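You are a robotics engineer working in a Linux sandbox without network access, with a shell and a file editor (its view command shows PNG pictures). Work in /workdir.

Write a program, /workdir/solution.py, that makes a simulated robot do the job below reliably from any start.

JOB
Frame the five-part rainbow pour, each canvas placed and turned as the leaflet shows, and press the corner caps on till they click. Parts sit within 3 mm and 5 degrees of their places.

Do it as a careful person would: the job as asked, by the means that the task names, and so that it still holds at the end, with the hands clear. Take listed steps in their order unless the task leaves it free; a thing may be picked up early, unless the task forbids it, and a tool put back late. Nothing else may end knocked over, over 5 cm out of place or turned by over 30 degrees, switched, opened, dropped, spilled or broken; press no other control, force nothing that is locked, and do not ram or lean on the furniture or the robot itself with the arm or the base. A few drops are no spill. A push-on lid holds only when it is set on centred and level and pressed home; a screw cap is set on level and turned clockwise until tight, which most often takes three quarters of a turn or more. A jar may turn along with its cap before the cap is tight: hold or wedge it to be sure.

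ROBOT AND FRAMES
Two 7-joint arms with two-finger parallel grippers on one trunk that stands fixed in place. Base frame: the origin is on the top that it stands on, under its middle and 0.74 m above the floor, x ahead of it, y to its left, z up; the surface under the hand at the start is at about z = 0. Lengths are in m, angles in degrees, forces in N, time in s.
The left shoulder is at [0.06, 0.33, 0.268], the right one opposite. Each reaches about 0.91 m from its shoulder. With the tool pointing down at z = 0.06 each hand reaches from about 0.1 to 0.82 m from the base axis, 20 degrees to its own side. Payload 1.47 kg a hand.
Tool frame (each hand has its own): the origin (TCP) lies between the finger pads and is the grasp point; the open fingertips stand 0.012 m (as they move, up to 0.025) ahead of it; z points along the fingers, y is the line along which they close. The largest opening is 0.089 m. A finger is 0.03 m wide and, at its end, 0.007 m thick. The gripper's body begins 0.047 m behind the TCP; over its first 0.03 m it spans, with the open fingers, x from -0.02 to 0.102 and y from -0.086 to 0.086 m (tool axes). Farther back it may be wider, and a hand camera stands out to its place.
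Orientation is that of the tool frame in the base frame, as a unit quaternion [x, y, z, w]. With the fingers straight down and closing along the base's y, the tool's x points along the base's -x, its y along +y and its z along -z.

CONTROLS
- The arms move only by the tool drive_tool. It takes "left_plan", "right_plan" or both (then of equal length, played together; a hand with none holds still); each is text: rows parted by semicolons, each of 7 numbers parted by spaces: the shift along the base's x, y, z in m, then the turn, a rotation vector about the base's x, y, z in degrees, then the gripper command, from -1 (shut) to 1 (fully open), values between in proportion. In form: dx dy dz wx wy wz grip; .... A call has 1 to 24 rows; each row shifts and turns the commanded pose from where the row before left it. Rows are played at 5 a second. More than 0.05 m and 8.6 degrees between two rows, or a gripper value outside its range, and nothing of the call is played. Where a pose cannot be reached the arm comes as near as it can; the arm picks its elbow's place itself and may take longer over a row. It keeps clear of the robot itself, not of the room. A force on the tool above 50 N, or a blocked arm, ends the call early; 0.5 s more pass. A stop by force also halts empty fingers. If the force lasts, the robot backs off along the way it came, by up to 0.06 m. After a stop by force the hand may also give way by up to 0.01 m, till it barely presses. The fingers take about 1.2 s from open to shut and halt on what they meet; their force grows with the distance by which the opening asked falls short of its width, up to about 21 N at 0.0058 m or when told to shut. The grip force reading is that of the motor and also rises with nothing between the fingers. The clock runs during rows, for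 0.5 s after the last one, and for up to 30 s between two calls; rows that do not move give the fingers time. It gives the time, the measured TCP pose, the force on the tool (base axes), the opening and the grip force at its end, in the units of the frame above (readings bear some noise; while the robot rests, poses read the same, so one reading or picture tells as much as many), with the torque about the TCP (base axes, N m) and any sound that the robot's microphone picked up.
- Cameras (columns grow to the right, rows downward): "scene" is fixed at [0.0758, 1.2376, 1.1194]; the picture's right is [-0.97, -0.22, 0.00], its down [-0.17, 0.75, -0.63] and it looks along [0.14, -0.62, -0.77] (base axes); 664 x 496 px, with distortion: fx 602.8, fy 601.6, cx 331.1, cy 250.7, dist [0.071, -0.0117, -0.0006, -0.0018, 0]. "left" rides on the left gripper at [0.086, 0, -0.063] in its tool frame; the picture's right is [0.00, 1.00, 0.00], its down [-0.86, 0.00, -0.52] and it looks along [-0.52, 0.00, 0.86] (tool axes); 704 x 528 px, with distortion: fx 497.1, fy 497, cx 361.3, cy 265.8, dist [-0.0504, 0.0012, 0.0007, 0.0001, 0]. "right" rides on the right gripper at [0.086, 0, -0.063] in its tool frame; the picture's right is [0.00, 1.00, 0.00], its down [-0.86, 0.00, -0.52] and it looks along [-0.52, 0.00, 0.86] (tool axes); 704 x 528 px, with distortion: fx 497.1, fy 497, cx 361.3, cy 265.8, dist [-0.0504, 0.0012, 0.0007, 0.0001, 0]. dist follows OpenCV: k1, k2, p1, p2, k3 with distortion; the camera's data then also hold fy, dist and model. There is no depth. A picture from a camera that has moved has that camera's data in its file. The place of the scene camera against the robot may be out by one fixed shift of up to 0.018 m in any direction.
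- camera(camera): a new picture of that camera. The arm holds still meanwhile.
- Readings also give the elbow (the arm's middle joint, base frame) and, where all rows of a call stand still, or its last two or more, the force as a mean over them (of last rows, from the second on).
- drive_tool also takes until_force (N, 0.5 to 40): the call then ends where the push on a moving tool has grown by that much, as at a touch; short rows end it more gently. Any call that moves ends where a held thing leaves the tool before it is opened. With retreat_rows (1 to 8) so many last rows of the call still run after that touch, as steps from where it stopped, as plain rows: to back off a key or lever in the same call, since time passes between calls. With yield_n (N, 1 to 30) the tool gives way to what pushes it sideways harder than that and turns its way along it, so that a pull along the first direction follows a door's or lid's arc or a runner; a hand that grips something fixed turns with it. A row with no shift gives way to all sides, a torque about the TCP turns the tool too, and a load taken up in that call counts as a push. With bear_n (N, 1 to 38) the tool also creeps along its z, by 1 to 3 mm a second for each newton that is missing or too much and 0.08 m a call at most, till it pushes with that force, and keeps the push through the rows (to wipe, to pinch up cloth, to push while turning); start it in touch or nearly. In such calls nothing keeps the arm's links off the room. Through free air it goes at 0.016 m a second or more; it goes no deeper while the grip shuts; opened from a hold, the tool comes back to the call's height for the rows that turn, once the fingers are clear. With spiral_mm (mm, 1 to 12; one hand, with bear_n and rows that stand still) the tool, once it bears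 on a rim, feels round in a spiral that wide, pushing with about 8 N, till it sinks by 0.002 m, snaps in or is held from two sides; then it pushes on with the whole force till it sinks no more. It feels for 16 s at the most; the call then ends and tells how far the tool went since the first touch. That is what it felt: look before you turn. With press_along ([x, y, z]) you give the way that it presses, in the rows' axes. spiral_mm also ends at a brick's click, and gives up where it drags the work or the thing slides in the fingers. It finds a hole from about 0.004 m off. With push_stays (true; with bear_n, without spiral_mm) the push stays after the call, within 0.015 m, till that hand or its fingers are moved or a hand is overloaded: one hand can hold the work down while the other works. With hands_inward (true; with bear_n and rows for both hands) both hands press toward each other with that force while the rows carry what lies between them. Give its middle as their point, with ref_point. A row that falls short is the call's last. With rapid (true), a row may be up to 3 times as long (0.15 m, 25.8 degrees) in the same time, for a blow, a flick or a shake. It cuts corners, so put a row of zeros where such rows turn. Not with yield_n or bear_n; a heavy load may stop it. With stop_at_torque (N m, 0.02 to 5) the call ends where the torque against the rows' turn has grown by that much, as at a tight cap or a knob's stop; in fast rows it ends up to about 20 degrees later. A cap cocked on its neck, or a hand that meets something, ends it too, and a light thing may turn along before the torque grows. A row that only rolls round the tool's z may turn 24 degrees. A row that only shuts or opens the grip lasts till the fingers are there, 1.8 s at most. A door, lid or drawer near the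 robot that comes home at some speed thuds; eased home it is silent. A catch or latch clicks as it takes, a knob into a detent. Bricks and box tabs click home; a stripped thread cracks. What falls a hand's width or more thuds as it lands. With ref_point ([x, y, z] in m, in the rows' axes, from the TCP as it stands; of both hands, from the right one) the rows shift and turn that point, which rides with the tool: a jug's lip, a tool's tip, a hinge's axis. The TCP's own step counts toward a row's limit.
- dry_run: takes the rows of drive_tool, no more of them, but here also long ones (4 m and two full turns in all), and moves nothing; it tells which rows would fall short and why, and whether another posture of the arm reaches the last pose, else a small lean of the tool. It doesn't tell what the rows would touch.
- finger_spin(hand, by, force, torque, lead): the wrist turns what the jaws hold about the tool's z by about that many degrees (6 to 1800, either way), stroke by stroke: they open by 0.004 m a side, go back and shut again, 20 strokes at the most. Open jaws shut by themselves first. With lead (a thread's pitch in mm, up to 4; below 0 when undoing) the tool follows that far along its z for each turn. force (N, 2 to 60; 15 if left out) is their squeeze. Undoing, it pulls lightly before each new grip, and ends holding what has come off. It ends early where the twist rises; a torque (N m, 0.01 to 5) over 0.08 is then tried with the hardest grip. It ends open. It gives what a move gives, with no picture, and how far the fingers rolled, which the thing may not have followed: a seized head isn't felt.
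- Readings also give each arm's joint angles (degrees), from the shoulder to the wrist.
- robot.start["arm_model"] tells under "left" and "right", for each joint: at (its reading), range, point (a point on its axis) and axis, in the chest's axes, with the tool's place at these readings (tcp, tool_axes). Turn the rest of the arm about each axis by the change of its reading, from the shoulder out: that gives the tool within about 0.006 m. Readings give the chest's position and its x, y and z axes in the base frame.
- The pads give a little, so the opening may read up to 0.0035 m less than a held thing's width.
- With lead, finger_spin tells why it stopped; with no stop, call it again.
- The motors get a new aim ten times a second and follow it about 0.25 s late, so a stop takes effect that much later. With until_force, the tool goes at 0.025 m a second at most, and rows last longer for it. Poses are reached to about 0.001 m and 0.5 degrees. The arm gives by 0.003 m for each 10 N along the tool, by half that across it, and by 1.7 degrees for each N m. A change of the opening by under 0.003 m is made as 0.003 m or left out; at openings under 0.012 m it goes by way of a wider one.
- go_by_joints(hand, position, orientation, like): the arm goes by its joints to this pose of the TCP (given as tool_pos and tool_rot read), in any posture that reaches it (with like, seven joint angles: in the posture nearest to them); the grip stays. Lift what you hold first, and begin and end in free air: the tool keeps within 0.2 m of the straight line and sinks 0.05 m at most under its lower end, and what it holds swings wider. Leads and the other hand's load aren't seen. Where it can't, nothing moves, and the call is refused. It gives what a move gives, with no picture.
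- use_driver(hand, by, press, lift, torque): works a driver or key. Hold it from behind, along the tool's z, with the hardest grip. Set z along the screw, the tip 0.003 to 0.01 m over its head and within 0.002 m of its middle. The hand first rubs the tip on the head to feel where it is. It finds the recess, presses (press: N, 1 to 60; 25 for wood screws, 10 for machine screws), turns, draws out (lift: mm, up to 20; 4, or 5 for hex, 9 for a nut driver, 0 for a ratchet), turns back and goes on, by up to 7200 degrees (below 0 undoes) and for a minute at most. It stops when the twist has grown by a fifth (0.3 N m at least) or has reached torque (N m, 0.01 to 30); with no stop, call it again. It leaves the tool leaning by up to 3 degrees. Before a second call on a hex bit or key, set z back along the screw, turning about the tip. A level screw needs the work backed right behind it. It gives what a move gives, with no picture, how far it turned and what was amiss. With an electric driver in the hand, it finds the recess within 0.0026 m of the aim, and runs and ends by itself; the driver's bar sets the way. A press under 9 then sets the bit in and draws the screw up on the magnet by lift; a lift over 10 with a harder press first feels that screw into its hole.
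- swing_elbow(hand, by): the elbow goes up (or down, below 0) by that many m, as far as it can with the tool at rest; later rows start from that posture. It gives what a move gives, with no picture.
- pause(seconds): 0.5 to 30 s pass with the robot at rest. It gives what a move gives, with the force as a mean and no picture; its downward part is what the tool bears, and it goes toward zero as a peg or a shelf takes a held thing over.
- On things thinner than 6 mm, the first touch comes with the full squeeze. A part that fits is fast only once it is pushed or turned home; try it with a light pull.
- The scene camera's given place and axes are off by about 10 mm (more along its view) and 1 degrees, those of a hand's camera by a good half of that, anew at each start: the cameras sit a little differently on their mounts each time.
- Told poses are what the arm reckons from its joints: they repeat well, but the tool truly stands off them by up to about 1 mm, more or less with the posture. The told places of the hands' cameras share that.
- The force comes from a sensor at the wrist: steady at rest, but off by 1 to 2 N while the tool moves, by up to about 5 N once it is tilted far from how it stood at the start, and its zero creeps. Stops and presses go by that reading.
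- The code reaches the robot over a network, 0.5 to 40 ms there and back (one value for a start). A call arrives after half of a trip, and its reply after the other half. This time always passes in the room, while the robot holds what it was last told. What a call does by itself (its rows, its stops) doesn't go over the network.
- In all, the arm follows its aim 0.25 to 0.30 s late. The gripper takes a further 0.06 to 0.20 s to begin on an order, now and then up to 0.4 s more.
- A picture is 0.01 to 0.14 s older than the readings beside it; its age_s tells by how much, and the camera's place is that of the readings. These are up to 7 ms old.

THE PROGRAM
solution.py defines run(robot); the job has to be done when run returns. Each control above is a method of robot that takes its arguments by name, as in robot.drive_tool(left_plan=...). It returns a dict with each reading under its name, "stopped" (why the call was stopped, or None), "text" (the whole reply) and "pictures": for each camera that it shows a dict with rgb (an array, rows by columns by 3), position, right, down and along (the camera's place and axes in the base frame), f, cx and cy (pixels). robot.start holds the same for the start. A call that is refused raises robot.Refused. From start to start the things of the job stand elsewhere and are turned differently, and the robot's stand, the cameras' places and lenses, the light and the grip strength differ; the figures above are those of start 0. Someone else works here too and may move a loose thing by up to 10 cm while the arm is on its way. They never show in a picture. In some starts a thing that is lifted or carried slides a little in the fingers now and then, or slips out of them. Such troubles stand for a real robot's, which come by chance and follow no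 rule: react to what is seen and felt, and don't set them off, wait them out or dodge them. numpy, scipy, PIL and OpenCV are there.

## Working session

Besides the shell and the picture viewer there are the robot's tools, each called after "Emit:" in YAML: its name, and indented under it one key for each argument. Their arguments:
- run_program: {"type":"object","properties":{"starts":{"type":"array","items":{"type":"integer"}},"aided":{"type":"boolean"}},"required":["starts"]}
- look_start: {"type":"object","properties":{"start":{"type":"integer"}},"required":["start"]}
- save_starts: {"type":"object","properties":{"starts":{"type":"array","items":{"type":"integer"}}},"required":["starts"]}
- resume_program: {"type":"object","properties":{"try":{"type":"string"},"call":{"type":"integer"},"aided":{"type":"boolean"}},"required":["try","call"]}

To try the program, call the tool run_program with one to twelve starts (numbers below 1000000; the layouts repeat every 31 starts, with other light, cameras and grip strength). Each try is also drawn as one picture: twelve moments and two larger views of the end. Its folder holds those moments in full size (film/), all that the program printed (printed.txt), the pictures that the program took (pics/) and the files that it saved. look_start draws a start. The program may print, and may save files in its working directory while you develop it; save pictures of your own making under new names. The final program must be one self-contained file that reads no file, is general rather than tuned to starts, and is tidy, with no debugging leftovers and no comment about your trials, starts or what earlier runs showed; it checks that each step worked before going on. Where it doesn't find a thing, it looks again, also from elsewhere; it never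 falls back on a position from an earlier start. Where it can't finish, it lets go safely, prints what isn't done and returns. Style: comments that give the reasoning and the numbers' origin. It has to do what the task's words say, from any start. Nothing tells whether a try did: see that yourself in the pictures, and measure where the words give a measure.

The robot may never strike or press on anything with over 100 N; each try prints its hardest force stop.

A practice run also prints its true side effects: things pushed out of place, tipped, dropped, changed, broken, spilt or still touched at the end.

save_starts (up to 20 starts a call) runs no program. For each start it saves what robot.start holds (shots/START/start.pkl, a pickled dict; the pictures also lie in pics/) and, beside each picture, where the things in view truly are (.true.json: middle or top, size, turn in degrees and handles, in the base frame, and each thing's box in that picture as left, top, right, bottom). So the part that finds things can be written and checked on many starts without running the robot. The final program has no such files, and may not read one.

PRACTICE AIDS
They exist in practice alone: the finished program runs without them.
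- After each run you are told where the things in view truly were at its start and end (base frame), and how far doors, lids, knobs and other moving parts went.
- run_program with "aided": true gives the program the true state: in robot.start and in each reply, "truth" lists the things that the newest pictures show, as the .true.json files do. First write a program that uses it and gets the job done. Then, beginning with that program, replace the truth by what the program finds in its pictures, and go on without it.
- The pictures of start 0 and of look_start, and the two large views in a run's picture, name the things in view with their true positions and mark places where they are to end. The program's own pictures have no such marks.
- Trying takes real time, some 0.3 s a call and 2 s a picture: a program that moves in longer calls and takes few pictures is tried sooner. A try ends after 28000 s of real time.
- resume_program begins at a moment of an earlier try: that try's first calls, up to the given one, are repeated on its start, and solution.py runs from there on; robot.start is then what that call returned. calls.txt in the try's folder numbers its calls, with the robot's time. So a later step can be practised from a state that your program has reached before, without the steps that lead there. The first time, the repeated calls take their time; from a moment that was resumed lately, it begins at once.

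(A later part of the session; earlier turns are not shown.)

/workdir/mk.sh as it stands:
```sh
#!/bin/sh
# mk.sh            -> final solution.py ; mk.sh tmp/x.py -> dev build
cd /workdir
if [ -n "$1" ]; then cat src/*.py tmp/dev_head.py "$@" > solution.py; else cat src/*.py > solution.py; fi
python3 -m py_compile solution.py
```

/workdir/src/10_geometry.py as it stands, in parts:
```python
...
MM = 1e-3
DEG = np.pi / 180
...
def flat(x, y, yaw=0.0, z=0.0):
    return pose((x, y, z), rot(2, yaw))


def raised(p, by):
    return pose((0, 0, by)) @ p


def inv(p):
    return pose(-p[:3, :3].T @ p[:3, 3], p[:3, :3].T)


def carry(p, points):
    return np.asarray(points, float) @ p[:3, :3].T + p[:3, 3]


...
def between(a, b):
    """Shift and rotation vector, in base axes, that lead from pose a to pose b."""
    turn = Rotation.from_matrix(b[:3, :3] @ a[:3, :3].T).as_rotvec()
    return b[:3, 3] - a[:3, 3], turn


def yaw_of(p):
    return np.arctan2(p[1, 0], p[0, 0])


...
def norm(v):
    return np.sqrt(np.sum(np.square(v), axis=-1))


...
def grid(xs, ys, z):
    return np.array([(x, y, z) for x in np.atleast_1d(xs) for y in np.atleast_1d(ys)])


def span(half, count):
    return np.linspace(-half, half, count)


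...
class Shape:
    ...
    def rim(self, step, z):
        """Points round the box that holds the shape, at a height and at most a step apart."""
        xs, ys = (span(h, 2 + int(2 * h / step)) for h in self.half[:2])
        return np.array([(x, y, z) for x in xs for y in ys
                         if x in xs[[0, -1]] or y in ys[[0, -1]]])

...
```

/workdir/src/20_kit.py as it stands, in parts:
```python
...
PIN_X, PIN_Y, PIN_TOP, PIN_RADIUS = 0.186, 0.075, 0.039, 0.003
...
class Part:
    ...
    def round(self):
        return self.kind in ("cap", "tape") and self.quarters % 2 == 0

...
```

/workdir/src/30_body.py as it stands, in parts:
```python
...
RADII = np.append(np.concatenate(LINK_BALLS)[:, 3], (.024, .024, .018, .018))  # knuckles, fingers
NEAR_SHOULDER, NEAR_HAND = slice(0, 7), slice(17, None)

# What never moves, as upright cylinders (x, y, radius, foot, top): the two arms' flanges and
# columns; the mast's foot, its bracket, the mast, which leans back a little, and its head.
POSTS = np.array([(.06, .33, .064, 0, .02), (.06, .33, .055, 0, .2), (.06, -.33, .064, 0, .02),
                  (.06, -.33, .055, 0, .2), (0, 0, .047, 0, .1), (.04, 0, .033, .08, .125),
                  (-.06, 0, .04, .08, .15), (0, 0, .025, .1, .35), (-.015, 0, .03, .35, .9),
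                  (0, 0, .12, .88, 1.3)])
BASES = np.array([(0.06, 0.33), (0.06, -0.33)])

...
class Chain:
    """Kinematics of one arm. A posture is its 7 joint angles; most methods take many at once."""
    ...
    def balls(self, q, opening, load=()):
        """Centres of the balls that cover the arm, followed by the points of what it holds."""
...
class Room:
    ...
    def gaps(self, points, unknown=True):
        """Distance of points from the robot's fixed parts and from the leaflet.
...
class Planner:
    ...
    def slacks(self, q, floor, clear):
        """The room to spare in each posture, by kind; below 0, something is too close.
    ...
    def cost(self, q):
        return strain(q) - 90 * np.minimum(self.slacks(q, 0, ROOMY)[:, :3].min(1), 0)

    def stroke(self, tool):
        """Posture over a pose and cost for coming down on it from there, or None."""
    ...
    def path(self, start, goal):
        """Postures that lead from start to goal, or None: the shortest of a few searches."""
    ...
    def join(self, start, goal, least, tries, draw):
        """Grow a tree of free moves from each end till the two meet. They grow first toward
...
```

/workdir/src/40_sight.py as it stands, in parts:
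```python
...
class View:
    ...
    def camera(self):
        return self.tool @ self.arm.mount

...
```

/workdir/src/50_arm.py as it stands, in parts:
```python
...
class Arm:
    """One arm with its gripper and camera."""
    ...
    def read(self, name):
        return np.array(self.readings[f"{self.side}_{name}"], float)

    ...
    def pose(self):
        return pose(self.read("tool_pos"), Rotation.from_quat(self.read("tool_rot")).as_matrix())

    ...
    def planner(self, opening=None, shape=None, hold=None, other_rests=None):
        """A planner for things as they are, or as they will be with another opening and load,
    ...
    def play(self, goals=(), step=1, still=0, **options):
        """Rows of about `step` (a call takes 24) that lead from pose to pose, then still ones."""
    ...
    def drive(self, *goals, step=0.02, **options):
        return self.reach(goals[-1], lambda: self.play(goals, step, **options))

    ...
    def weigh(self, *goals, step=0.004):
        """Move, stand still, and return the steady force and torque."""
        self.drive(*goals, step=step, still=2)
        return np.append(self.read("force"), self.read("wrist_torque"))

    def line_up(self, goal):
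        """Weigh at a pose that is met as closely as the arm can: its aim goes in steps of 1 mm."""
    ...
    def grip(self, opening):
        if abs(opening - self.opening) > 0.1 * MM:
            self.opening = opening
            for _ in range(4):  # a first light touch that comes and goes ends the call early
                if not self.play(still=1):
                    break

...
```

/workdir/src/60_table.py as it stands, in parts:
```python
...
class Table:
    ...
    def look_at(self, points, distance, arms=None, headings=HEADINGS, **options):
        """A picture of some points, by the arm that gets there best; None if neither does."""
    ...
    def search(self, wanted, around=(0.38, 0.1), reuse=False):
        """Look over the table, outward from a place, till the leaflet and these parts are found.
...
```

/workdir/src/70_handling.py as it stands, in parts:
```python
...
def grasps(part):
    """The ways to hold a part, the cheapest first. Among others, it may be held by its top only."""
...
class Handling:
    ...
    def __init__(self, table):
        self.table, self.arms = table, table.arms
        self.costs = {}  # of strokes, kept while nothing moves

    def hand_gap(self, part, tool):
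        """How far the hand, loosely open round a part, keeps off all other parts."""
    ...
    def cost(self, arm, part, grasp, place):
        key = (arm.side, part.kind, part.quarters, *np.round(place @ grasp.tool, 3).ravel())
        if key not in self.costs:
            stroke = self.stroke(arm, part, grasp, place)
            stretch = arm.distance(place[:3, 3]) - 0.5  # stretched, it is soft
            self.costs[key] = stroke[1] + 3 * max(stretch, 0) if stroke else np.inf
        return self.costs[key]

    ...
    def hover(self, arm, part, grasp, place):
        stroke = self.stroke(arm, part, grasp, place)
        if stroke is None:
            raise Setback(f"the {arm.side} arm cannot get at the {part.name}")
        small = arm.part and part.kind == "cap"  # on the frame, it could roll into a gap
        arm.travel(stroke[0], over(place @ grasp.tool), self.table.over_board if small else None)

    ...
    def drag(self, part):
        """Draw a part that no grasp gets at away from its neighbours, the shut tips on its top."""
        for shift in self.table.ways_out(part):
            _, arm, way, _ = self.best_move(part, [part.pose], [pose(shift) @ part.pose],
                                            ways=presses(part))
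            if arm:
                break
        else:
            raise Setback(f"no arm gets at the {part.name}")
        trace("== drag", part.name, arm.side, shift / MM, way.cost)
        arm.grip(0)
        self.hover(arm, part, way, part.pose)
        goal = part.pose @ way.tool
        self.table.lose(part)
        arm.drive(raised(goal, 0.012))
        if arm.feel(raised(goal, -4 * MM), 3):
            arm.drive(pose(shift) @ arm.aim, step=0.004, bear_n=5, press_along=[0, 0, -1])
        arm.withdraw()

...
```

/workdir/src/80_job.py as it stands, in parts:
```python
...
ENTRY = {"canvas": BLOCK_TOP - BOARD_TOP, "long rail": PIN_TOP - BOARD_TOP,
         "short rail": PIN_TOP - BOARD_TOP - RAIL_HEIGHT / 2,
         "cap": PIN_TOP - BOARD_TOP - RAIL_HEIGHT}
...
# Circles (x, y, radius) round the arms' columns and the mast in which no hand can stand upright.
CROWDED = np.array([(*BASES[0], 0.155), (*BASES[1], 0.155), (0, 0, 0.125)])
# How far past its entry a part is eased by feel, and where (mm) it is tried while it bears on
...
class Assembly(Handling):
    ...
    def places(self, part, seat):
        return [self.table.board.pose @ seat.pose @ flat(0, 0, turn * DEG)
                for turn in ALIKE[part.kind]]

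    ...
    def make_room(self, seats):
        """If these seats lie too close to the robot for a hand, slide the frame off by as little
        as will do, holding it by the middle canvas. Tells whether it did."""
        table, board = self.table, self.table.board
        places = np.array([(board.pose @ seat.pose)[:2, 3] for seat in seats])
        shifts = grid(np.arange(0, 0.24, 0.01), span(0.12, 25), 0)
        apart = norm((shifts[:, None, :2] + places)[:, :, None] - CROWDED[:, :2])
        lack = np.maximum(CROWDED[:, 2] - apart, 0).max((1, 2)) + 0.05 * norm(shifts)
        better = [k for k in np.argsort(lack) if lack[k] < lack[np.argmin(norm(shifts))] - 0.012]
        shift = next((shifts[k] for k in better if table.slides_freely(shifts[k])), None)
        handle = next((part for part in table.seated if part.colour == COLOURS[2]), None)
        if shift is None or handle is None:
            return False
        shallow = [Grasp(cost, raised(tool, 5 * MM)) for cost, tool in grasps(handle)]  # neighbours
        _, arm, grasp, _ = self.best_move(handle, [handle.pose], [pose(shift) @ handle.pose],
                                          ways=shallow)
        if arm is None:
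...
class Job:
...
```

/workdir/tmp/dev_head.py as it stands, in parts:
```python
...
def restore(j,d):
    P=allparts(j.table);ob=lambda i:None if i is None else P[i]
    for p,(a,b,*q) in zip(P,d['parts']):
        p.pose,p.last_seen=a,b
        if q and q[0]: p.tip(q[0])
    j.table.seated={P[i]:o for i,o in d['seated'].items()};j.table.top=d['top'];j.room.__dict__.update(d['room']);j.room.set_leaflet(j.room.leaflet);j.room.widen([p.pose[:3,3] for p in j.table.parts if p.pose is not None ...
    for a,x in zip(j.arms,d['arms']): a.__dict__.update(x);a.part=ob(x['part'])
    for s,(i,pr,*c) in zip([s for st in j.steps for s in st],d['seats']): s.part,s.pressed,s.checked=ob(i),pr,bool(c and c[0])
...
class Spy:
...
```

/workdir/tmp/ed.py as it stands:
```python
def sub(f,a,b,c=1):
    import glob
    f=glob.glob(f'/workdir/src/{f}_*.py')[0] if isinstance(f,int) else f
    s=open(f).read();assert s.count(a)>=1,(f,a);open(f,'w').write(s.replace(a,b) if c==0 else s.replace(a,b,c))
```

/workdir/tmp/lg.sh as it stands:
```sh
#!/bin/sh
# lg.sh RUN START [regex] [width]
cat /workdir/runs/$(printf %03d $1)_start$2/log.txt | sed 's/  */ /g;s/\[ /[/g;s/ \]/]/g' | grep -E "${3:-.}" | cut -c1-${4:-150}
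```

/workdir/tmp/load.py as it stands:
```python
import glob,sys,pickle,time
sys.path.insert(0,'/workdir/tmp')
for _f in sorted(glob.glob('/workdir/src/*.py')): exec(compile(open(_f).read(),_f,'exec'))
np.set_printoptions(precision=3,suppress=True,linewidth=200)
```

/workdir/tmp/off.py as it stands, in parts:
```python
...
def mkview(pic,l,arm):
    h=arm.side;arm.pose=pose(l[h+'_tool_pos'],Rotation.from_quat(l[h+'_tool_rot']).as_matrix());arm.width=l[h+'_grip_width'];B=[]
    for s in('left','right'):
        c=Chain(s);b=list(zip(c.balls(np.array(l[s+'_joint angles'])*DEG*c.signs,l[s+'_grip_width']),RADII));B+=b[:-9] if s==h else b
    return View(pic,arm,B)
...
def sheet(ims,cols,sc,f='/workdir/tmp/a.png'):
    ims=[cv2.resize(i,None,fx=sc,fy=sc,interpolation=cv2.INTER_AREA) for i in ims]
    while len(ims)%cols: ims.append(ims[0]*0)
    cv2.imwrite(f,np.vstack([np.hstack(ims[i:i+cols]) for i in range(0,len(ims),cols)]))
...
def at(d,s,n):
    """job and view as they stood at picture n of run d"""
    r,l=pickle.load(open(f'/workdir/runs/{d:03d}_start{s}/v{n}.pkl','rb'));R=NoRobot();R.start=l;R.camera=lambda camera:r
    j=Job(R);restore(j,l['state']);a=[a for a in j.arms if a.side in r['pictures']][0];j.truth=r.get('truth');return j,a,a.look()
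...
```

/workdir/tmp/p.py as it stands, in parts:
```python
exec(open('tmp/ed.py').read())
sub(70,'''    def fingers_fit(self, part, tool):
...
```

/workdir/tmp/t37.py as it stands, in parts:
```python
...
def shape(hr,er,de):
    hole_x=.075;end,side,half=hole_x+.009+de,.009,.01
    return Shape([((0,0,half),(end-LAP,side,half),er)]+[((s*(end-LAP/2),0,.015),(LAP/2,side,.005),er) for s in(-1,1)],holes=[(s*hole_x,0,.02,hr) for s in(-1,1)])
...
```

```bash
cd /workdir && grep -A7 "^292 " runs/037_start14/moves.txt | cut -c1-100; python3 - <<'E'
import sys;sys.path.insert(0,'/workdir/tmp');exec(open('/workdir/tmp/off.py').read())
j,a,v=at(37,14,69);p=a.planner();q=a.posture
print(q/DEG,p.slacks(q[None],0,0)/MM, a.pose[:3,:3])
b=a.balls();print('posts',np.round((j.room.gaps(b)-RADII)/MM)[7:])
own=norm(b[NEAR_HAND,None]-b[None,:11])-RADII[NEAR_HAND,None]-RADII[:11];print('own',np.round(own.min(1)/MM),own.argmin(1))
part=[x for x in j.table.parts if x.kind=='short rail' and x not in j.table.seated][0];print(part.pose[:2,3],yaw_of(part.pose)/DEG)
o=sorted([(g.cost+j.hands.cost(ar,part,g,part.pose),ar.side,g.cost,*np.round((part.pose@g.tool)[:3,3],3)) for g in grasps(part) for ar in j.arms])
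for x in o[:10]: print(np.round(x[0],1),*x[1:])
E
tmp/lg.sh 37 24 . 200 | grep -n "" | sed -n '/== long/,$p' | grep -v "peck 0\|alone" | head -50
```

```text
292 412.9 go_by l [0.514, 0.3378, 0.2445] w 0.0221 g 0.1 F [-0.1, -0.3, 0.2]  
293 414.3 go_by l [0.3375, 0.5324, 0.1704] w 0.0221 g 0.0 F [-0.3, -0.4, 0.1]  
294 416.2 go_by l [0.2158, 0.5244, 0.1209] w 0.0221 g 0.1 F [-0.1, -0.1, 0.2]  
295 417.3 go_by l [0.1165, 0.4495, 0.0971] w 0.0221 g 0.0 F [-0.4, 0.0, 0.2]  
297 418.1 drive l [0.1167, 0.4496, 0.0938] w 0.0221 g 0.0 F [-0.1, -0.2, 0.2]  
298 419.2 drive l [0.1167, 0.4496, 0.0939] w 0.0221 g 0.2 F [-0.2, -0.2, 0.2]  
299 420.0 drive l [0.1167, 0.4496, 0.0939] w 0.0221 g 0.2 F [-0.3, -0.1, 0.2]  
301 420.8 drive l [0.1169, 0.4497, 0.0934] w 0.0221 g 0.0 F [-0.2, -0.3, 0.2]  
[ -11.4  -48.5   47.7  169.8 -138.   -55.9   20.2] [[ 20.68  28.25 340.71 136.92 206.48 123.76  71.54]] [[-0.92  0.38 -0.  ]
 [ 0.38  0.92  0.  ]
 [ 0.   -0.   -1.  ]]
posts [187. 231. 273. 269. 270. 250. 230. 216. 189. 175. 186. 180. 144. 134. 139.  95.  58.  37.  21.  61.  69.  77.  24.  82.  39.  78.]
own [136. 144.  98.  82.  71.  48.  40.  43.  28.  68.  76.  86.  41.  95.  76. 108.] [1 1 1 1 1 1 1 0 0 0 0 0 0 0 0 0]
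[0.12 0.45] -22.480384005358545
4.7 left 0.0 0.117 0.45 0.032
4.7 left 0.4 0.14 0.44 0.032
4.7 left 1.2 0.163 0.431 0.032
4.7 left 0.0 0.117 0.45 0.032
4.8 left 1.2 0.163 0.431 0.032
4.9 left 0.4 0.14 0.44 0.032
5.0 left 0.4 0.093 0.459 0.032
5.0 left 0.4 0.093 0.459 0.032
5.2 left 1.2 0.07 0.469 0.032
5.2 left 1.2 0.07 0.469 0.032
73: v40 == long rail left 0.22 0.00
74: v43 hold 1.00 [-0. 0.2 -0.27 0. 0.07 0.]
75: v43 board 0.99 [-0.47 -0.54 0.36 -0.12]
77: v44 hold 1.00 [-0. 0. -0.05 0. 0.02 -0.]
78: v44 board 0.96 [-0.32 -0.14 0.08 0.03]
80: v44 above [0.08 0.36] 0.04
86: v44 down [0.19 0.27 0.41]
87: v45 board 0.97 [0.04 -0.09 0.43 0.05]
89: v45 seat long rail 1.00 [0.01 0.08 0.08 0. 0. 0.02]
90: v45 advance call 183 t 249.10
91: v45 relay? 6.43 0.01 6.42
92: v45 == long rail left 6.43 0.00
93: REFUSED go_by_joints [0.37 0.14 0.2] [97. -39. -40. 158. 100. -37. -27.] from [76.5, -24.3, -27.3, 150.5, 64.2, -11.5, 26.1] it found no way there; nothing moved
94: v48 hold 1.00 [-0. 0.11 -0.19 0. 0.05 -0.]
95: v48 board 0.80 [0.08 0.1 -0.39 -0.14]
97: v49 hold 1.00 [0. -0.05 0.13 -0. -0.05 -0.01]
98: v49 board 0.87 [-0.49 0.03 -0.28 -0.19]
100: v49 above [0.2 0.44] 0.23
103: v49 peck 1 4.96 [0.04 0.26 -4.01] [-1.07 2.12 1.8] -0.25
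104: v49 peck 2 5.44 [-0.08 0.11 -4.71] [1.42 4.83 1.8] -0.28
106: v49 peck 1 7.92 [-0.4 0.61 -6.91] [0.33 3.44 2.5] -0.26
107: v49 peck 2 8.12 [-0.55 0.52 -7.01] [1.01 6.2 2.7] -0.22
109: v49 peck 1 10.64 [-0.77 0.81 -9.61] [-1.13 4.12 2.4] -0.22
110: v49 down [-0.88 0.18 13.79]
111:Setback: the long rail does not go down into its place
112: v49 advance call 214 t 290.20
113: REFUSED go_by_joints [0.47 0.09 0.31] [70. -27. -24. 150. 70. -15. -75.] from [89.6, -41.0, -33.6, 155.8, 106.7, -40.2, -80.6] it found no way there; nothing moved
114: REFUSED go_by_joints [0.48 0.06 0.23] [47. -12. -13. 144. 35. 12. -72.] from [71.7, -27.7, -25.9, 149.8, 71.3, -16.0, -77.4] it found no way there; nothing moved
115: v50 hold 0.47 [0. 0.37 0.1 0. 0.02 -0.]
116: v50 slid 0.99 [-0.95 -0.13 0.9 -0. 7.47 -0.]
117: v50 relay? inf 0.00 inf
118:Setback: no arm gets at the place of the long rail
119: v50 advance call 229 t 307.50
120: v50 relay? inf 0.00 inf
121:Setback: no arm gets at the place of the long rail
122: v50 advance call 229 t 307.50
123: v50 relay? inf 0.00 inf
124:Setback: no arm gets at the place of the long rail
125: v50 advance call 229 t 307.50
126: v50 relay? inf 0.00 inf
127:Setback: no arm gets at the place of the long rail
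128: v50 advance call 229 t 307.50
129: v50 relay? inf 0.00 inf
130:Setback: no arm gets at the place of the long rail
131: v50 advance call 229 t 307.50
132: v50 relay? inf 0.00 inf
133:Setback: no arm gets at the place of the long rail
134: v50 advance call 229 t 307.50
135: v50 relay? inf 0.00 inf
136:Setback: no arm gets at the place of the long rail
```

```bash
cd /workdir && tmp/lg.sh 37 24 "v49" 100 | sed -n '4,16p'; cat tmp/pk2.py; python3 tmp/pk2.py 3 0.66 37:24:48,49,50; python3 - <<'E'
import sys;sys.path.insert(0,'/workdir/tmp');exec(open('/workdir/tmp/off.py').read())
j,a,v=at(37,24,49);print(j.table.board.pose[:2,3],yaw_of(j.table.board.pose)/DEG,a.pose[:3,3],yaw_of(a.pose)/DEG,a.posture/DEG)
for t in j.truth:
    if 'rail' in t['name'] or 'board' in t['name']: print(t['name'],t['centre'],t['yaw'],t.get('tilt'))
P=a.pose@a.hold;print(P[:3,3]/MM,yaw_of(P)/DEG)
j,a,v=at(37,24,50)
for t in j.truth:
    if 'rail' in t['name'] or 'board' in t['name']: print(t['name'],t['centre'],t['yaw'],t.get('tilt'))
E
```

```text
 v49 above [0.2 0.44] 0.23
 v49 peck 0 2.20 [0.31 0.35 -1.91] [-2.22 0.12 -0.1] -0.03
 v49 peck 0 4.20 [0.15 0.21 -3.31] [1.35 0.71 1.1] -0.25
 v49 peck 1 4.96 [0.04 0.26 -4.01] [-1.07 2.12 1.8] -0.25
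 v49 peck 2 5.44 [-0.08 0.11 -4.71] [1.42 4.83 1.8] -0.28
 v49 peck 0 7.44 [-0.57 0.6 -6.21] [-1.84 1.66 1.8] -0.24
 v49 peck 1 7.92 [-0.4 0.61 -6.91] [0.33 3.44 2.5] -0.26
 v49 peck 2 8.12 [-0.55 0.52 -7.01] [1.01 6.2 2.7] -0.22
 v49 peck 0 10.12 [-0.78 0.84 -9.51] [-1.46 1.99 1.7] -0.24
 v49 peck 1 10.64 [-0.77 0.81 -9.61] [-1.13 4.12 2.4] -0.22
 v49 down [-0.88 0.18 13.79]
 v49 advance call 214 t 290.20
import sys,pickle,cv2,numpy as np
cols,sc=int(sys.argv[1]),float(sys.argv[2]);ims=[]
for a in sys.argv[3:]:
    d,s,ns=a.split(':')
    for n in ns.split(','):
        r,l=pickle.load(open(f'/workdir/runs/{int(d):03d}_start{s}/v{n}.pkl','rb'));im=list(r['pictures'].values())[0]['rgb'][...,::-1]
        im=cv2.resize(im,None,fx=sc,fy=sc,interpolation=cv2.INTER_AREA);cv2.putText(im,f'{s}:{n}',(2,14),0,.5,(255,0,255),1);ims.append(im)
while len(ims)%cols: ims.append(ims[0]*0)
cv2.imwrite('/workdir/tmp/a.png',np.vstack([np.hstack(ims[i:i+cols]) for i in range(0,len(ims),cols)]))
[0.18 0.17] -4.3842636037404645 [0.19 0.24 0.09] -4.242260650242488 [-118.   -49.1   57.6  167.9 -130.3  -56.2   78.7]
frame backboard [0.18, 0.17, 0.02] -4.0 0
long frame rail [0.186, 0.245, 0.064] 176.0 0
short frame rail [0.179, 0.553, 0.01] -54.0 0
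long frame rail [0.174, 0.095, 0.021] -4.0 0
short frame rail [0.478, -0.207, 0.01] -15.0 0
[185.74 244.79  53.89] 175.7599366255161
frame backboard [0.18, 0.171, 0.02] -4.0 0
long frame rail [0.45, 0.174, 0.074] 90.0 8
short frame rail [0.179, 0.553, 0.01] -54.0 0
long frame rail [0.175, 0.096, 0.021] -4.0 0
short frame rail [0.478, -0.207, 0.01] -15.0 0
```

View /workdir/tmp/a.png

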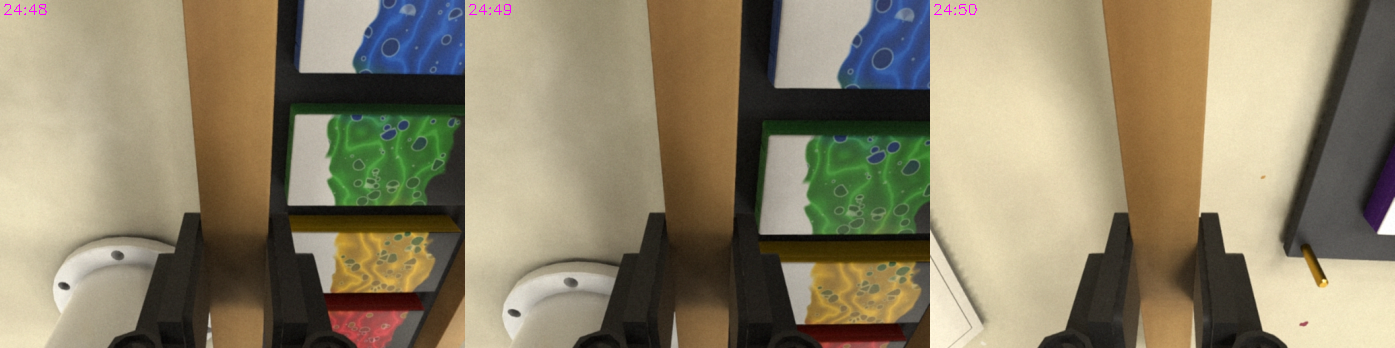

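```bash
cd /workdir; python3 - <<'E'
import glob,re
for f in sorted(glob.glob('runs/03[0-7]*/log.txt')):
    cur=None;o=[]
    for l in open(f):
        if '== ' in l: cur='long' if '== long' in l else None
        if cur and ' above ' in l: o.append([re.sub(r'\s+',' ',l.split('above')[1].strip()).replace('[ ','[').replace(' ]',']'),0])
        if cur and re.search(r'peck [1-9]',l): o[-1][1]+=1
    if o: print(f[5:-8].replace('_start',':'),'; '.join(f'{a} p{b}' for a,b in o))
E
```

```text
031:20 [0.28 -0.39 0.29] p0
031:24 [-0.04 0.24 0.22] p0; [0.66 0.43 0.19] p0; [-0.05 -0.5 -0.01] p0; [-0.35 0.01 0.42] p0; [-0.34 0.04 -0.09] p0; [0.33 -0.43 0.1] p0
032:11 [0.02 0.27 0.14] p0; [-0.42 0.17 0.39] p0
032:15 [0.12 0.16 0.11] p0; [0.09 0.36 0.3] p0
032:20 [0.05 0.09 0.21] p0; [-0.26 -0.21 -0.6] p0; [0.75 0.08 -0.06] p0; [0.32 0.08 -0.03] p0; [-0.42 0.45 0.32] p0; [0.1 -0.23 0.43] p0; [-0.3 -0.15 -0.02] p0; [-0.07 0.35 0.13] p0; [-0.26 -0.48 0.26] p0; [-0.47 -0.04 -0.35] p0
032:24 [0.1 0.16 -0.09] p0; [-0.52 -0.44 0.11] p0; [-0.11 -0.01 0.29] p0; [-0.11 0.38 -0.59] p0; [-0.41 0.37 0.18] p0; [0.16 0.27 0.23] p0; [-0.03 0.36 0.4] p0
033:0 [-0.34 -0.1] 0.06 p0; [-0.46 0.2] -0.07 p0
033:20 [-0.38 0.42] 0.08 p0; [-0.45 -0.2] 0.07 p0
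033:24 [0.28 0.33] -0.17 p0; [0.35 -0.37] 0.15 p26; [0.51 0.06] 0.01 p31
033:30 [-0.04 0.4] 0.18 p4; [-0.4 -0.5] -0.14 p0
034:1 [0.11 0.41] 0.07 p6; [0.09 0.24] 0.11 p4; [-0.14 -0.37] -0.07 p0
034:12 [-0.2 0.03] -0.11 p0; [0.18 -0.42] 0.02 p0
034:13 [0.2 -0.17] 0.18 p0; [-0.59 -0.06] 0.12 p0
034:4 [-0.1 0.2] -0.09 p0
034:7 [-0.13 0.13] -0.28 p0; [-0.01 -0.19] 0.04 p0
034:8 [0.07 0.75] 0.27 p0; [0.16 -0.52] 0.04 p8
035:4 [-0.02 0.5] -0.05 p1
037:14 [0.1 -0.49] -0.08 p0; [-0.19 -0.42] 0.09 p0
037:17 [0.12 0.14] -0.18 p4; [-0.53 -0.24] 0.08 p0
037:24 [0.08 0.36] 0.04 p0; [0.2 0.44] 0.23 p5
037:29 [0.11 0.19] 0.02 p0; [0.16 -0.02] 0.34 p0
037:9 [0.28 0.2] -0.05 p0; [-0.55 0.39] 0.12 p5
```

```bash
cd /workdir && sed -n 203,205p runs/037_start24/calls.txt | cut -c1-200; tmp/lg.sh 33 24 . 90 | grep -n "" | sed -n '/above \[0.35 -0.37/,$p' | grep "peck\|above\|down\|Setb" | cut -d' ' -f3- | head -34
```

```text
203 276.9 s camera
204 278.6 s drive_tool
205 280.0 s drive_tool
above [0.35 -0.37] 0.15
peck 0 2.20 [-0.18 -0.6 0.52] [-0.64 0.66 4.6] 0.01
peck 1 1.56 [-0.1 -0.63 0.53] [-0.38 1.28 5.] 0.02
peck 2 0.76 [-0.26 -1.27 0.23] [-0.55 2.27 4.3] 0.02
peck 3 0.24 [-0.27 -1.14 0.23] [-0.87 -0.46 1.5] -0.00
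peck 4 0.84 [0.03 -0.19 0.33] [-0.26 -2.12 3.4] -0.06
peck 5 0.68 [-0.53 1.8 -0.56] [-3.18 -1.91 -0.5] -0.13
peck 0 2.68 [0.47 -0.32 -1.56] [-1.91 -1.43 1.9] -0.16
peck 0 4.68 [0.93 0.09 -3.93] [-1.73 -1.11 3.] -0.34
peck 1 4.68 [0.87 -0.37 -4.23] [-1.66 0.89 2.4] -0.29
peck 2 4.92 [0.8 -0.41 -4.33] [-1.47 2.51 3.2] -0.28
peck 3 4.84 [0.79 -0.25 -4.33] [-1.36 -0.69 1.3] -0.27
peck 4 5.52 [0.85 0.32 -4.44] [-0.89 -3.26 2.2] -0.31
peck 5 5.84 [0.84 0.28 -4.54] [-0.98 -4.97 1.9] -0.33
peck 6 6.28 [1.02 0.29 -5.03] [-0.84 -2.46 2.8] -0.28
peck 7 6.36 [0.92 0.29 -5.53] [-1.31 -1.49 2.7] -0.35
peck 8 6.48 [1.06 0.24 -5.73] [-3.15 0.6 2.9] -0.33
peck 9 6.52 [1. -0.39 -5.83] [-2.6 1.54 3.1] -0.34
peck 10 6.48 [1. -0.46 -5.83] [-2.94 0.51 2.4] -0.29
peck 11 6.72 [1.01 -0.27 -5.85] [-2.95 -2.4 0.8] -0.26
peck 12 7.52 [0.8 -0.06 -5.95] [-3.4 -3.23 1.5] -0.28
peck 13 8.12 [0.79 0.11 -6.24] [-2.62 -1.37 3.8] -0.25
peck 14 7.80 [0.8 0.08 -6.24] [-3.43 -1.12 3.2] -0.25
peck 15 7.72 [0.83 -0.21 -7.32] [0. 1.5 2.8] -0.35
peck 16 7.80 [0.73 -0.25 -7.51] [0.3 3.13 3.2] -0.34
peck 17 7.72 [0.73 -0.26 -7.72] [1.69 0.21 1.6] -0.37
peck 18 8.28 [0.32 0.25 -7.33] [1.02 -1.84 1.1] -0.37
peck 19 9.04 [0.01 0.36 -7.63] [0.74 -3.66 1.5] -0.36
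peck 20 9.64 [-0.19 0.35 -8.13] [1.37 -2.62 2.7] -0.34
peck 21 9.76 [-0.16 0.02 -8.73] [-0.29 -1.72 2.1] -0.41
above [0.51 0.06] 0.01
peck 0 2.20 [0.64 -0.52 0.19] [1.1 1.67 5.] 0.24
peck 1 1.40 [0.61 -0.56 0.2] [1.25 0.88 4.2] 0.26
peck 2 0.92 [0.71 -0.88 0.21] [0.9 3.16 5.1] 0.20
```

```bash
cd /workdir && cat > tmp/e_rail.py <<'E'
def run(robot):
    r,l=pickle.load(open('/workdir/runs/037_start24/v49.pkl','rb'))
    R=Spy(robot);j=Job(R);JOB[:]=[j];restore(j,l['state']);a,b=j.arms;a.aim=a.pose
    place=[p for p in j.hands.places(a.part,j.steps[1][0])+j.hands.places(a.part,j.steps[1][1])]
    place=min(place,key=lambda p:norm(np.concatenate(between(p,a.pose@a.hold))))
    def show(t,free=0):
        P=inv(raised(place,ENTRY['long rail']))@a.pose@a.hold;L=np.append(a.read('force')@place[:3,:3],a.read('wrist_torque')@place[:3,:3]);print(t,P[:3,3]/MM,between(np.eye(4),P)[1]/DEG,L-free);return L
    a.line_up(raised(place,ENTRY['long rail']+3.5*MM)@inv(a.hold));free=show('free')
    for d,y in ((2.2,0),(4.2,0),(6.2,0),(6.2,-2),(6.2,2),(6.2,0),(9,0)):
        a.weigh(raised(place@flat(0,y*MM),ENTRY['long rail']-d*MM)@inv(a.hold));show((d,y),free)
    ASIDE_=Arm.rest;Arm.rest=lambda s,w:s.posture
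    for sx in (1,-1):
        e=carry(place,[(sx*PIN_X,0,.03)])[0];v=j.table.look_at(e+grid(span(.01,2),span(.01,2),0),.25,[b],tilts=(0,-14,-25));print(e,v is not None)
    a.grip(.022);R.pause(seconds=1);show('open',free)
    print([(t['centre'],t['tilt']) for t in R.camera(camera='left')['truth'] if 'long' in t['name']])
E
./mk.sh tmp/e_rail.py
```

```text
(no output)
```

Emit:
resume_program:
  try: "037_start24"
  call: 202
  aided: true

```text
start 24: the program ran to its end; ended at 298 s after 15 calls; force stops 0; side effects: fr long is still touched; picture: runs/038_start24/film.png
truly, at the start (base frame, m): frame backboard middle [0.18, 0.17, 0.02], turned -4.0 degrees; red mini canvas middle [0.288, -0.094, 0.008], turned -89.0 degrees; yellow mini canvas middle [0.182, 0.376, 0.008], turned -48.0 degrees; green mini canvas middle [0.304, -0.277, 0.008], turned -100.0 degrees; blue mini canvas middle [0.393, 0.494, 0.008], turned -86.0 degrees; purple mini canvas middle [0.4, 0.353, 0.008], turned 120.0 degrees; long frame rail middle [0.425, 0.082, 0.01], turned -89.0 degrees; short frame rail middle [0.179, 0.553, 0.01], turned -54.0 degrees; long frame rail middle [0.518, 0.199, 0.01], turned -90.0 degrees; short frame rail middle [0.478, -0.207, 0.01], turned -15.0 degrees; corner cap middle [0.475, -0.365, 0.008], turned -140.0 degrees; corner cap middle [0.481, -0.124, 0.008], turned 68.0 degrees; corner cap middle [0.416, -0.326, 0.008], turned -6.0 degrees; corner cap middle [0.041, -0.109, 0.008], turned 26.0 degrees; frame leaflet middle [0.697, 0.117, 0.133], turned -88.0 degrees
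truly, at the end (base frame, m): frame backboard middle [0.18, 0.17, 0.02], turned -4.0 degrees; red mini canvas middle [0.045, 0.181, 0.019], turned -4.0 degrees; yellow mini canvas middle [0.112, 0.175, 0.019], turned -4.0 degrees; green mini canvas middle [0.18, 0.17, 0.019], turned -4.0 degrees; blue mini canvas middle [0.248, 0.165, 0.019], turned -4.0 degrees; purple mini canvas middle [0.316, 0.16, 0.019], turned -4.0 degrees; long frame rail middle [0.187, 0.244, 0.035], turned 176.0 degrees; short frame rail middle [0.179, 0.553, 0.01], turned -54.0 degrees; long frame rail middle [0.174, 0.095, 0.021], turned -4.0 degrees; short frame rail middle [0.478, -0.207, 0.01], turned -15.0 degrees; corner cap middle [0.475, -0.365, 0.008], turned -140.0 degrees; corner cap middle [0.481, -0.124, 0.008], turned 68.0 degrees; corner cap middle [0.416, -0.326, 0.008], turned -6.0 degrees; corner cap middle [0.041, -0.109, 0.008], turned 26.0 degrees; frame leaflet middle [0.697, 0.117, 0.133], turned -88.0 degrees
free [-0.1  -0.24  3.25] [-0.    0.13  0.14] [ 0.28  1.63 -0.1   0.08 -0.23  0.32]
(2.2, 0) [ 0.56  0.31 -2.55] [-0.    0.13  0.14] [-1.74  0.47  0.5  -0.02 -0.05 -0.06]
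(4.2, 0) [ 0.34  0.45 -4.25] [ 0.13 -0.21  0.03] [-0.38  1.07  1.4   0.01 -0.14 -0.09]
(6.2, 0) [ 0.35  0.29 -6.15] [ 0.01 -0.22  0.03] [-1.88 -0.34  1.2  -0.04 -0.12 -0.07]
(6.2, -2) [ 0.31  0.01 -5.95] [ 0.24 -0.09  0.03] [ 0.25  3.33  0.6   0.06 -0.12 -0.04]
(6.2, 2) [ 0.29  0.66 -6.05] [-0.23  0.    0.03] [-1.34 -3.41  0.3  -0.12  0.04 -0.1 ]
(6.2, 0) [ 0.01  0.37 -6.15] [0.   0.01 0.03] [ 0.71 -0.15  0.4  -0.04 -0.03 -0.07]
(9, 0) [ 0.1   0.03 -8.85] [ 0.12 -0.1   0.14] [-1.16  0.71  0.5   0.04 -0.1  -0.04]
[0.   0.26 0.04] False
[0.37 0.23 0.04] True
open [-0.02  0.03 -9.85] [ 0.11  0.13 -0.43] [-0.74 -2.16  0.6  -0.    0.17 -0.31]
[([0.187, 0.244, 0.035], 4), ([0.174, 0.095, 0.021], 0)]
```

```bash
cd /workdir && ls runs/038_start24/film | tail -3; python3 - <<'E'
import sys;sys.path.insert(0,'/workdir/tmp');exec(open('/workdir/tmp/off.py').read())
import glob
ims=[]
def crop(p,rgb,h=45):
    c=(np.array([0.01,.28,.04])-p['position'])@np.array([p['right'],p['down'],p['along']]).T;u=(c[:2]/c[2]*p['f']+(p['cx'],p['cy'])).astype(int)
    if c[2]>0 and h<u[0]<rgb.shape[1]-h and h<u[1]<rgb.shape[0]-h: return cv2.resize(rgb[u[1]-h:u[1]+h,u[0]-h:u[0]+h],(360,360),interpolation=cv2.INTER_CUBIC)
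p=pickle.load(open('shots/24/start.pkl','rb'))['pictures']['scene']
ims.append(crop(p,np.array(p['rgb'],'u1')[...,::-1]))
f=sorted(glob.glob('runs/038_start24/film/*'));im=cv2.imread(f[-3]);print(im.shape,f[-3]);ims.append(crop(p,cv2.resize(im,(664,496))))
for s in (5,7,1,6,13,20):
    p=pickle.load(open(f'shots/{s}/start.pkl','rb'))['pictures']['scene'];ims.append(crop(p,np.array(p['rgb'],'u1')[...,::-1]))
sheet([i for i in ims if i is not None],4,1)
E
```

```text
09_214s.png
10_255s.png
11_298s.png
(400, 640, 3) runs/038_start24/film/09_214s.png
```

View /workdir/tmp/a.png

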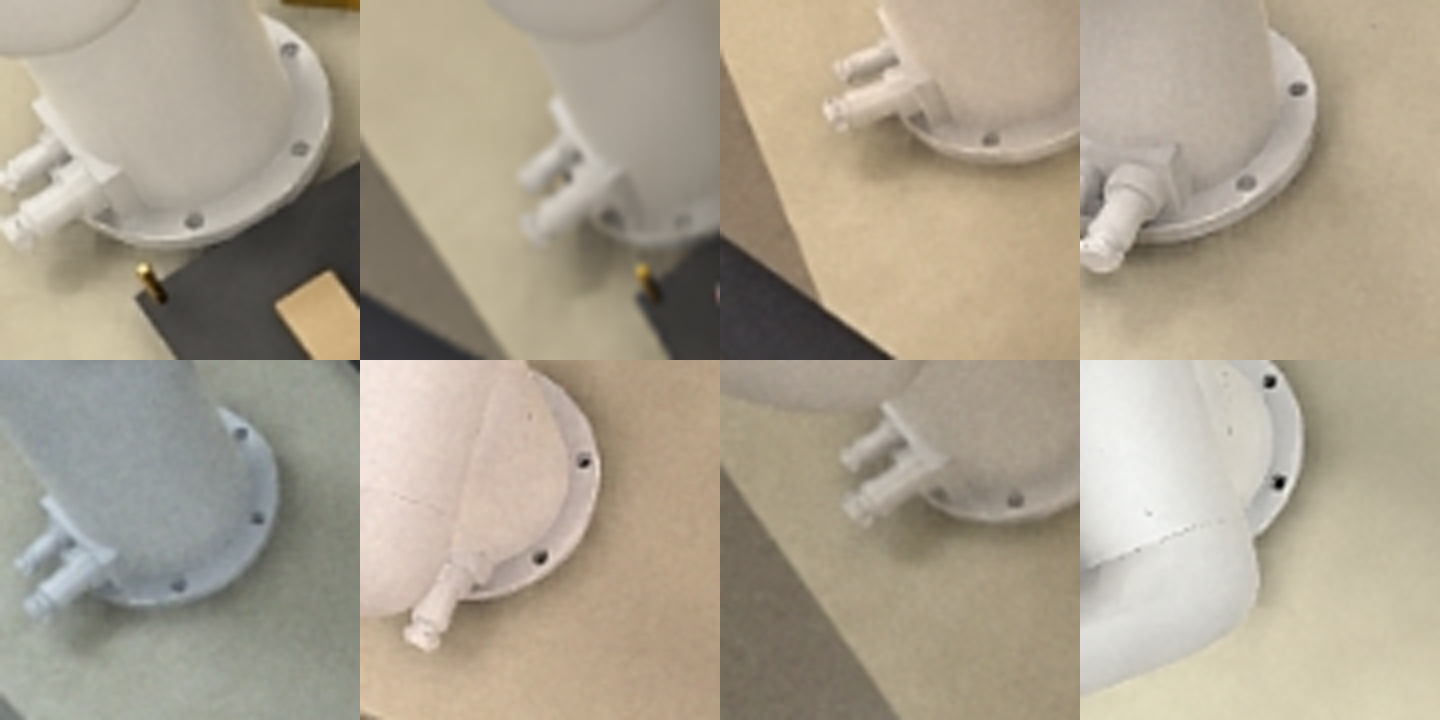

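```bash
cd /workdir && cat > tmp/t5.py <<'E'
import sys;sys.path.insert(0,'/workdir/tmp');exec(open('/workdir/tmp/off.py').read())
import glob,os
rows=[]
for d in sorted(glob.glob('runs/03[1-7]_*')):
    best={}
    for f in glob.glob(d+'/v*.pkl'):
        r,l=pickle.load(open(f,'rb'));h=list(r['pictures'])[0];c=Chain(h);q=np.array(l[h+'_joint angles'])*DEG*c.signs;b=c.balls(q,l[h+'_grip_width'])
        p=b[17:,None];aside=norm(p[...,:2]-POSTS[:,:2])-POSTS[:,2];above=np.maximum(POSTS[:,3]-p[...,2],p[...,2]-POSTS[:,4]);g=np.where((aside>0)&(above>0),np.hypot(aside,above),np.maximum(aside,above))-RADII[17:,None]
        own=norm(b[17:,None]-b[None,:7])-RADII[17:,None]-RADII[:7]
        for k,m in (('col',g[:,:4]),('mast',g[:,4:]),('own',own)):
            v=(round(m.min()/MM),17+int(m.min(1).argmin()))
            if v[0]<32 and v<best.get(k,(99,)): best[k]=v
    if best: print(d[5:].replace('_start',':'),best)
E
python3 tmp/t5.py
```

```text
031:20 {'col': (18, 26), 'own': (25, 26)}
031:24 {'mast': (11, 21), 'col': (21, 28)}
032:24 {'mast': (25, 18), 'col': (21, 28)}
033:24 {'col': (20, 28), 'own': (22, 28), 'mast': (25, 18)}
033:30 {'mast': (20, 30)}
034:1 {'mast': (15, 18)}
034:12 {'mast': (19, 17)}
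037:14 {'col': (20, 26), 'own': (28, 25)}
037:24 {'mast': (24, 17)}
037:29 {'mast': (30, 18)}
```

```bash
cd /workdir && python3 - <<'E'
exec(open('tmp/ed.py').read())
sub(30,'''# What never moves, as upright cylinders (x, y, radius, foot, top): the two arms' flanges and
# columns; the mast's foot, its bracket, the mast, which leans back a little, and its head.
POSTS = np.array([(.06, .33, .064, 0, .02), (.06, .33, .055, 0, .2), (.06, -.33, .064, 0, .02),
                  (.06, -.33, .055, 0, .2), (0, 0, .047, 0, .1), (.04, 0, .033, .08, .125),
                  (-.06, 0, .04, .08, .15), (0, 0, .025, .1, .35), (-.015, 0, .03, .35, .9),
                  (0, 0, .12, .88, 1.3)])
''','''# What never moves, as upright cylinders (x, y, radius, foot, top): the two arms' columns; the
# mast's foot, its bracket, the mast, which leans back a little, and its head.
POSTS = np.array([(.06, .33, .066, 0, .2), (.06, -.33, .066, 0, .2), (0, 0, .047, 0, .1),
                  (.04, 0, .033, .08, .125), (-.06, 0, .04, .08, .15), (0, 0, .025, .1, .35),
                  (-.015, 0, .03, .35, .9), (0, 0, .12, .88, 1.3)])
''')
sub(80,'''        """If these seats lie too close to the robot for a hand, slide the frame off by as little
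        as will do, holding it by the middle canvas. Tells whether it did."""''','''        """If these seats lie too close to the robot for a hand, or a rail would rub on it, slide
        the frame off by as little as will do, holding it by the middle canvas. Tells whether it did."""''')
sub(80,'''        lack = np.maximum(CROWDED[:, 2] - apart, 0).max((1, 2)) + 0.05 * norm(shifts)
''','''        rims = shifts[:, None] + carry(board.pose, board.shape.rim(0.02, PIN_TOP))
        lack = np.maximum((CROWDED[:, 2] - apart).max((1, 2)), 0.025 - table.room.gaps(rims).min(1))
        lack = np.maximum(lack, 0) + 0.05 * norm(shifts)
''')
sub(80,"(*BASES[0], 0.155), (*BASES[1], 0.155)","(*BASES[0], 0.165), (*BASES[1], 0.165)")
# failed attempts cost more
sub(70,'''        self.costs = {}  # of strokes, kept while nothing moves
''','''        self.costs = {}  # of strokes, kept while nothing moves
        self.latest, self.failed = None, []  # strokes as (arm, tool pose)
''')
sub(70,'''            self.costs[key] = stroke[1] + 3 * max(stretch, 0) if stroke else np.inf
''','''            fails = sum(by is arm and np.all(norm(between(tool, place @ grasp.tool)) < (0.015, 0.15))
                        for by, tool in self.failed)
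            self.costs[key] = stroke[1] + 3 * max(stretch, 0) + fails ** 2 if stroke else np.inf
''')
sub(70,'''        small = arm.part and part.kind == "cap"''','''        self.latest = arm, place @ grasp.tool
        small = arm.part and part.kind == "cap"''')
sub(70,'''            arm.drive(pose(shift) @ arm.aim, step=0.004, bear_n=5, press_along=[0, 0, -1])
''','''            arm.play([pose(shift) @ arm.aim], 0.004, bear_n=5, press_along=[0, 0, -1])
            arm.aim = arm.pose
''')
E
grep -A6 "^479 \|^498 \|^519 \|^542 " runs/037_start17/moves.txt | grep drive | cut -c1-125
(python3 tmp/dry.py $(seq 0 2 30) > tmp/d1.txt 2>&1 & python3 tmp/dry.py $(seq 1 2 30) > tmp/d2.txt 2>&1; wait); cat tmp/d1.txt tmp/d2.txt | sed 's/\[[^]]*\],* *//g;s/, flip//g' | sort -n | cut -c1-200
```

```text
482 628.6 drive r [0.3959, -0.0839, 0.0553] w 0.0 g 16.3 F [0.3, -0.9, -0.1]  
483 630.1 drive r [0.3966, -0.0834, 0.0455] w 0.0 g 15.5 F [0.5, -0.3, -0.1]  stopped in row 4 (right hand): the force on the
484 632.4 drive r [0.4238, -0.0632, 0.0272] w 0.0 g 16.4 F [0.4, -0.6, 0.1]  
485 633.7 drive r [0.424, -0.0632, 0.1009] w 0.0 g 15.9 F [0.3, -0.6, 0.0]  
501 664.9 drive l [0.3937, -0.0832, 0.0582] w 0.0 g 14.2 F [0.0, 0.5, -0.2]  
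502 666.4 drive l [0.3933, -0.0824, 0.0456] w 0.0 g 13.7 F [0.4, 0.8, 0.0]  stopped in row 4 (left hand): the force on the to
503 668.7 drive l [0.4131, -0.0538, 0.0313] w 0.0 g 14.0 F [0.4, 0.5, -0.5]  
504 670.0 drive l [0.4128, -0.0536, 0.1009] w 0.0 g 13.9 F [0.1, 0.5, -1.1]  
521 699.6 drive l [0.3957, -0.0813, 0.0528] w 0.0 g 14.5 F [0.3, 0.5, -0.5]  
522 701.2 drive l [0.3954, -0.0812, 0.0401] w 0.0 g 14.1 F [0.2, 0.3, 0.1]  stopped in row 4 (left hand): the force on the to
523 703.5 drive l [0.4295, -0.0747, 0.0321] w 0.0 g 14.2 F [0.4, 0.7, -0.5]  
524 704.8 drive l [0.4297, -0.0746, 0.1005] w 0.0 g 14.3 F [0.3, 0.9, -0.4]  
545 740.5 drive l [0.3959, -0.0802, 0.053] w 0.0 g 18.6 F [0.2, 0.5, -0.3]  
546 742.1 drive l [0.3955, -0.0804, 0.0402] w 0.0 g 17.1 F [0.2, 0.4, 0.5]  stopped in row 4 (left hand): the force on the to
547 744.4 drive l [0.4041, -0.0459, 0.0336] w 0.0 g 18.4 F [0.3, 0.4, -0.7]  
548 746.5 drive l [0.403, -0.0467, 0.0989] w 0.0 g 18.1 F [0.6, 0.3, -0.5]  
0 cpu8/2 flip, 
1 cpu14/3 SLIDE l 20,-9, long  l3.5, short l5.6, 
2 cpu16/4 press l3.6/0.3 r0.20
3 cpu14/3 press l3.3/0.0 r0.20
4 cpu19/3 long  l3.6, RELAY short r>l, SLIDE r 20,20, press l3.2/0.0 r0.17
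5 cpu16/4 short r3.8, press l3.3/0.0 r0.18
6 cpu15/3 yello l4.1, long  l3.6, press l3.2/0.0 r0.16
7 cpu19/5 
8 cpu16/3 yello l4.9, press l3.3/0.0 r0.18
9 cpu17/4 press l3.3/0.0 r0.18
10 cpu14/3 SLIDE l 30,-30, long  l3.8, SLIDE l 20,10, press l3.2/0.0 r0.17
11 cpu27/7 SLIDE r 10,-19, long  r3.7, longoff1.5, SLIDE r 40,40, cap l5.2, press l3.2/0.0 r0.17
12 cpu12/2 
13 cpu14/4 short l3.6, press l3.3/0.3 r0.20
14 cpu20/4 short l6.1, press l3.3/0.0 r0.19
15 cpu24/4 yello l4.0, SLIDE r 20,-19, long  r3.9, longoff1.5, SLIDE r 40,10, press l3.3/0.0 r0.17
16 cpu20/5 yello l4.0, long  l3.5, press l3.2/0.0 r0.15
17 cpu11/2 yello r4.4, 
18 cpu20/4 yello l4.0, long  r5.4, longoff1.5, SLIDE r 20,20, press l3.3/0.0 r0.17
19 cpu16/3 press l3.3/0.0 r0.18
20 cpu37/5 yello l3.5, red c l3.5, green r6.6, SLIDE l 10,-49, SLIDE r 40,0, long  l4.1, short l3.9, press l3.2/0.0 r0.16
21 cpu12/3 press l3.3/0.0 r0.19
22 cpu18/4 press l2.6/0.3 r0.21
23 cpu15/4 red c l3.8, press l3.3/0.0 r0.16
24 cpu31/4 SLIDE r 10,-30, RELAY yello l>l, longoff1.5, short l4.5, SLIDE r 130,-49, cap l3.6, 
25 cpu20/4 longoff1.5, short l4.5, SLIDE r 30,20, press l3.3/0.0 r0.17
26 cpu19/4 long  l4.0, RELAY cap r>l, press l3.2/0.0 r0.18
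27 cpu15/3 long  l5.1, press l3.2/0.0 r0.16
28 cpu15/4 
29 cpu16/2 
30 cpu27/4 green l6.2, SLIDE l 10,-19, long  l4.6, press l3.3/0.0 r0.19
```

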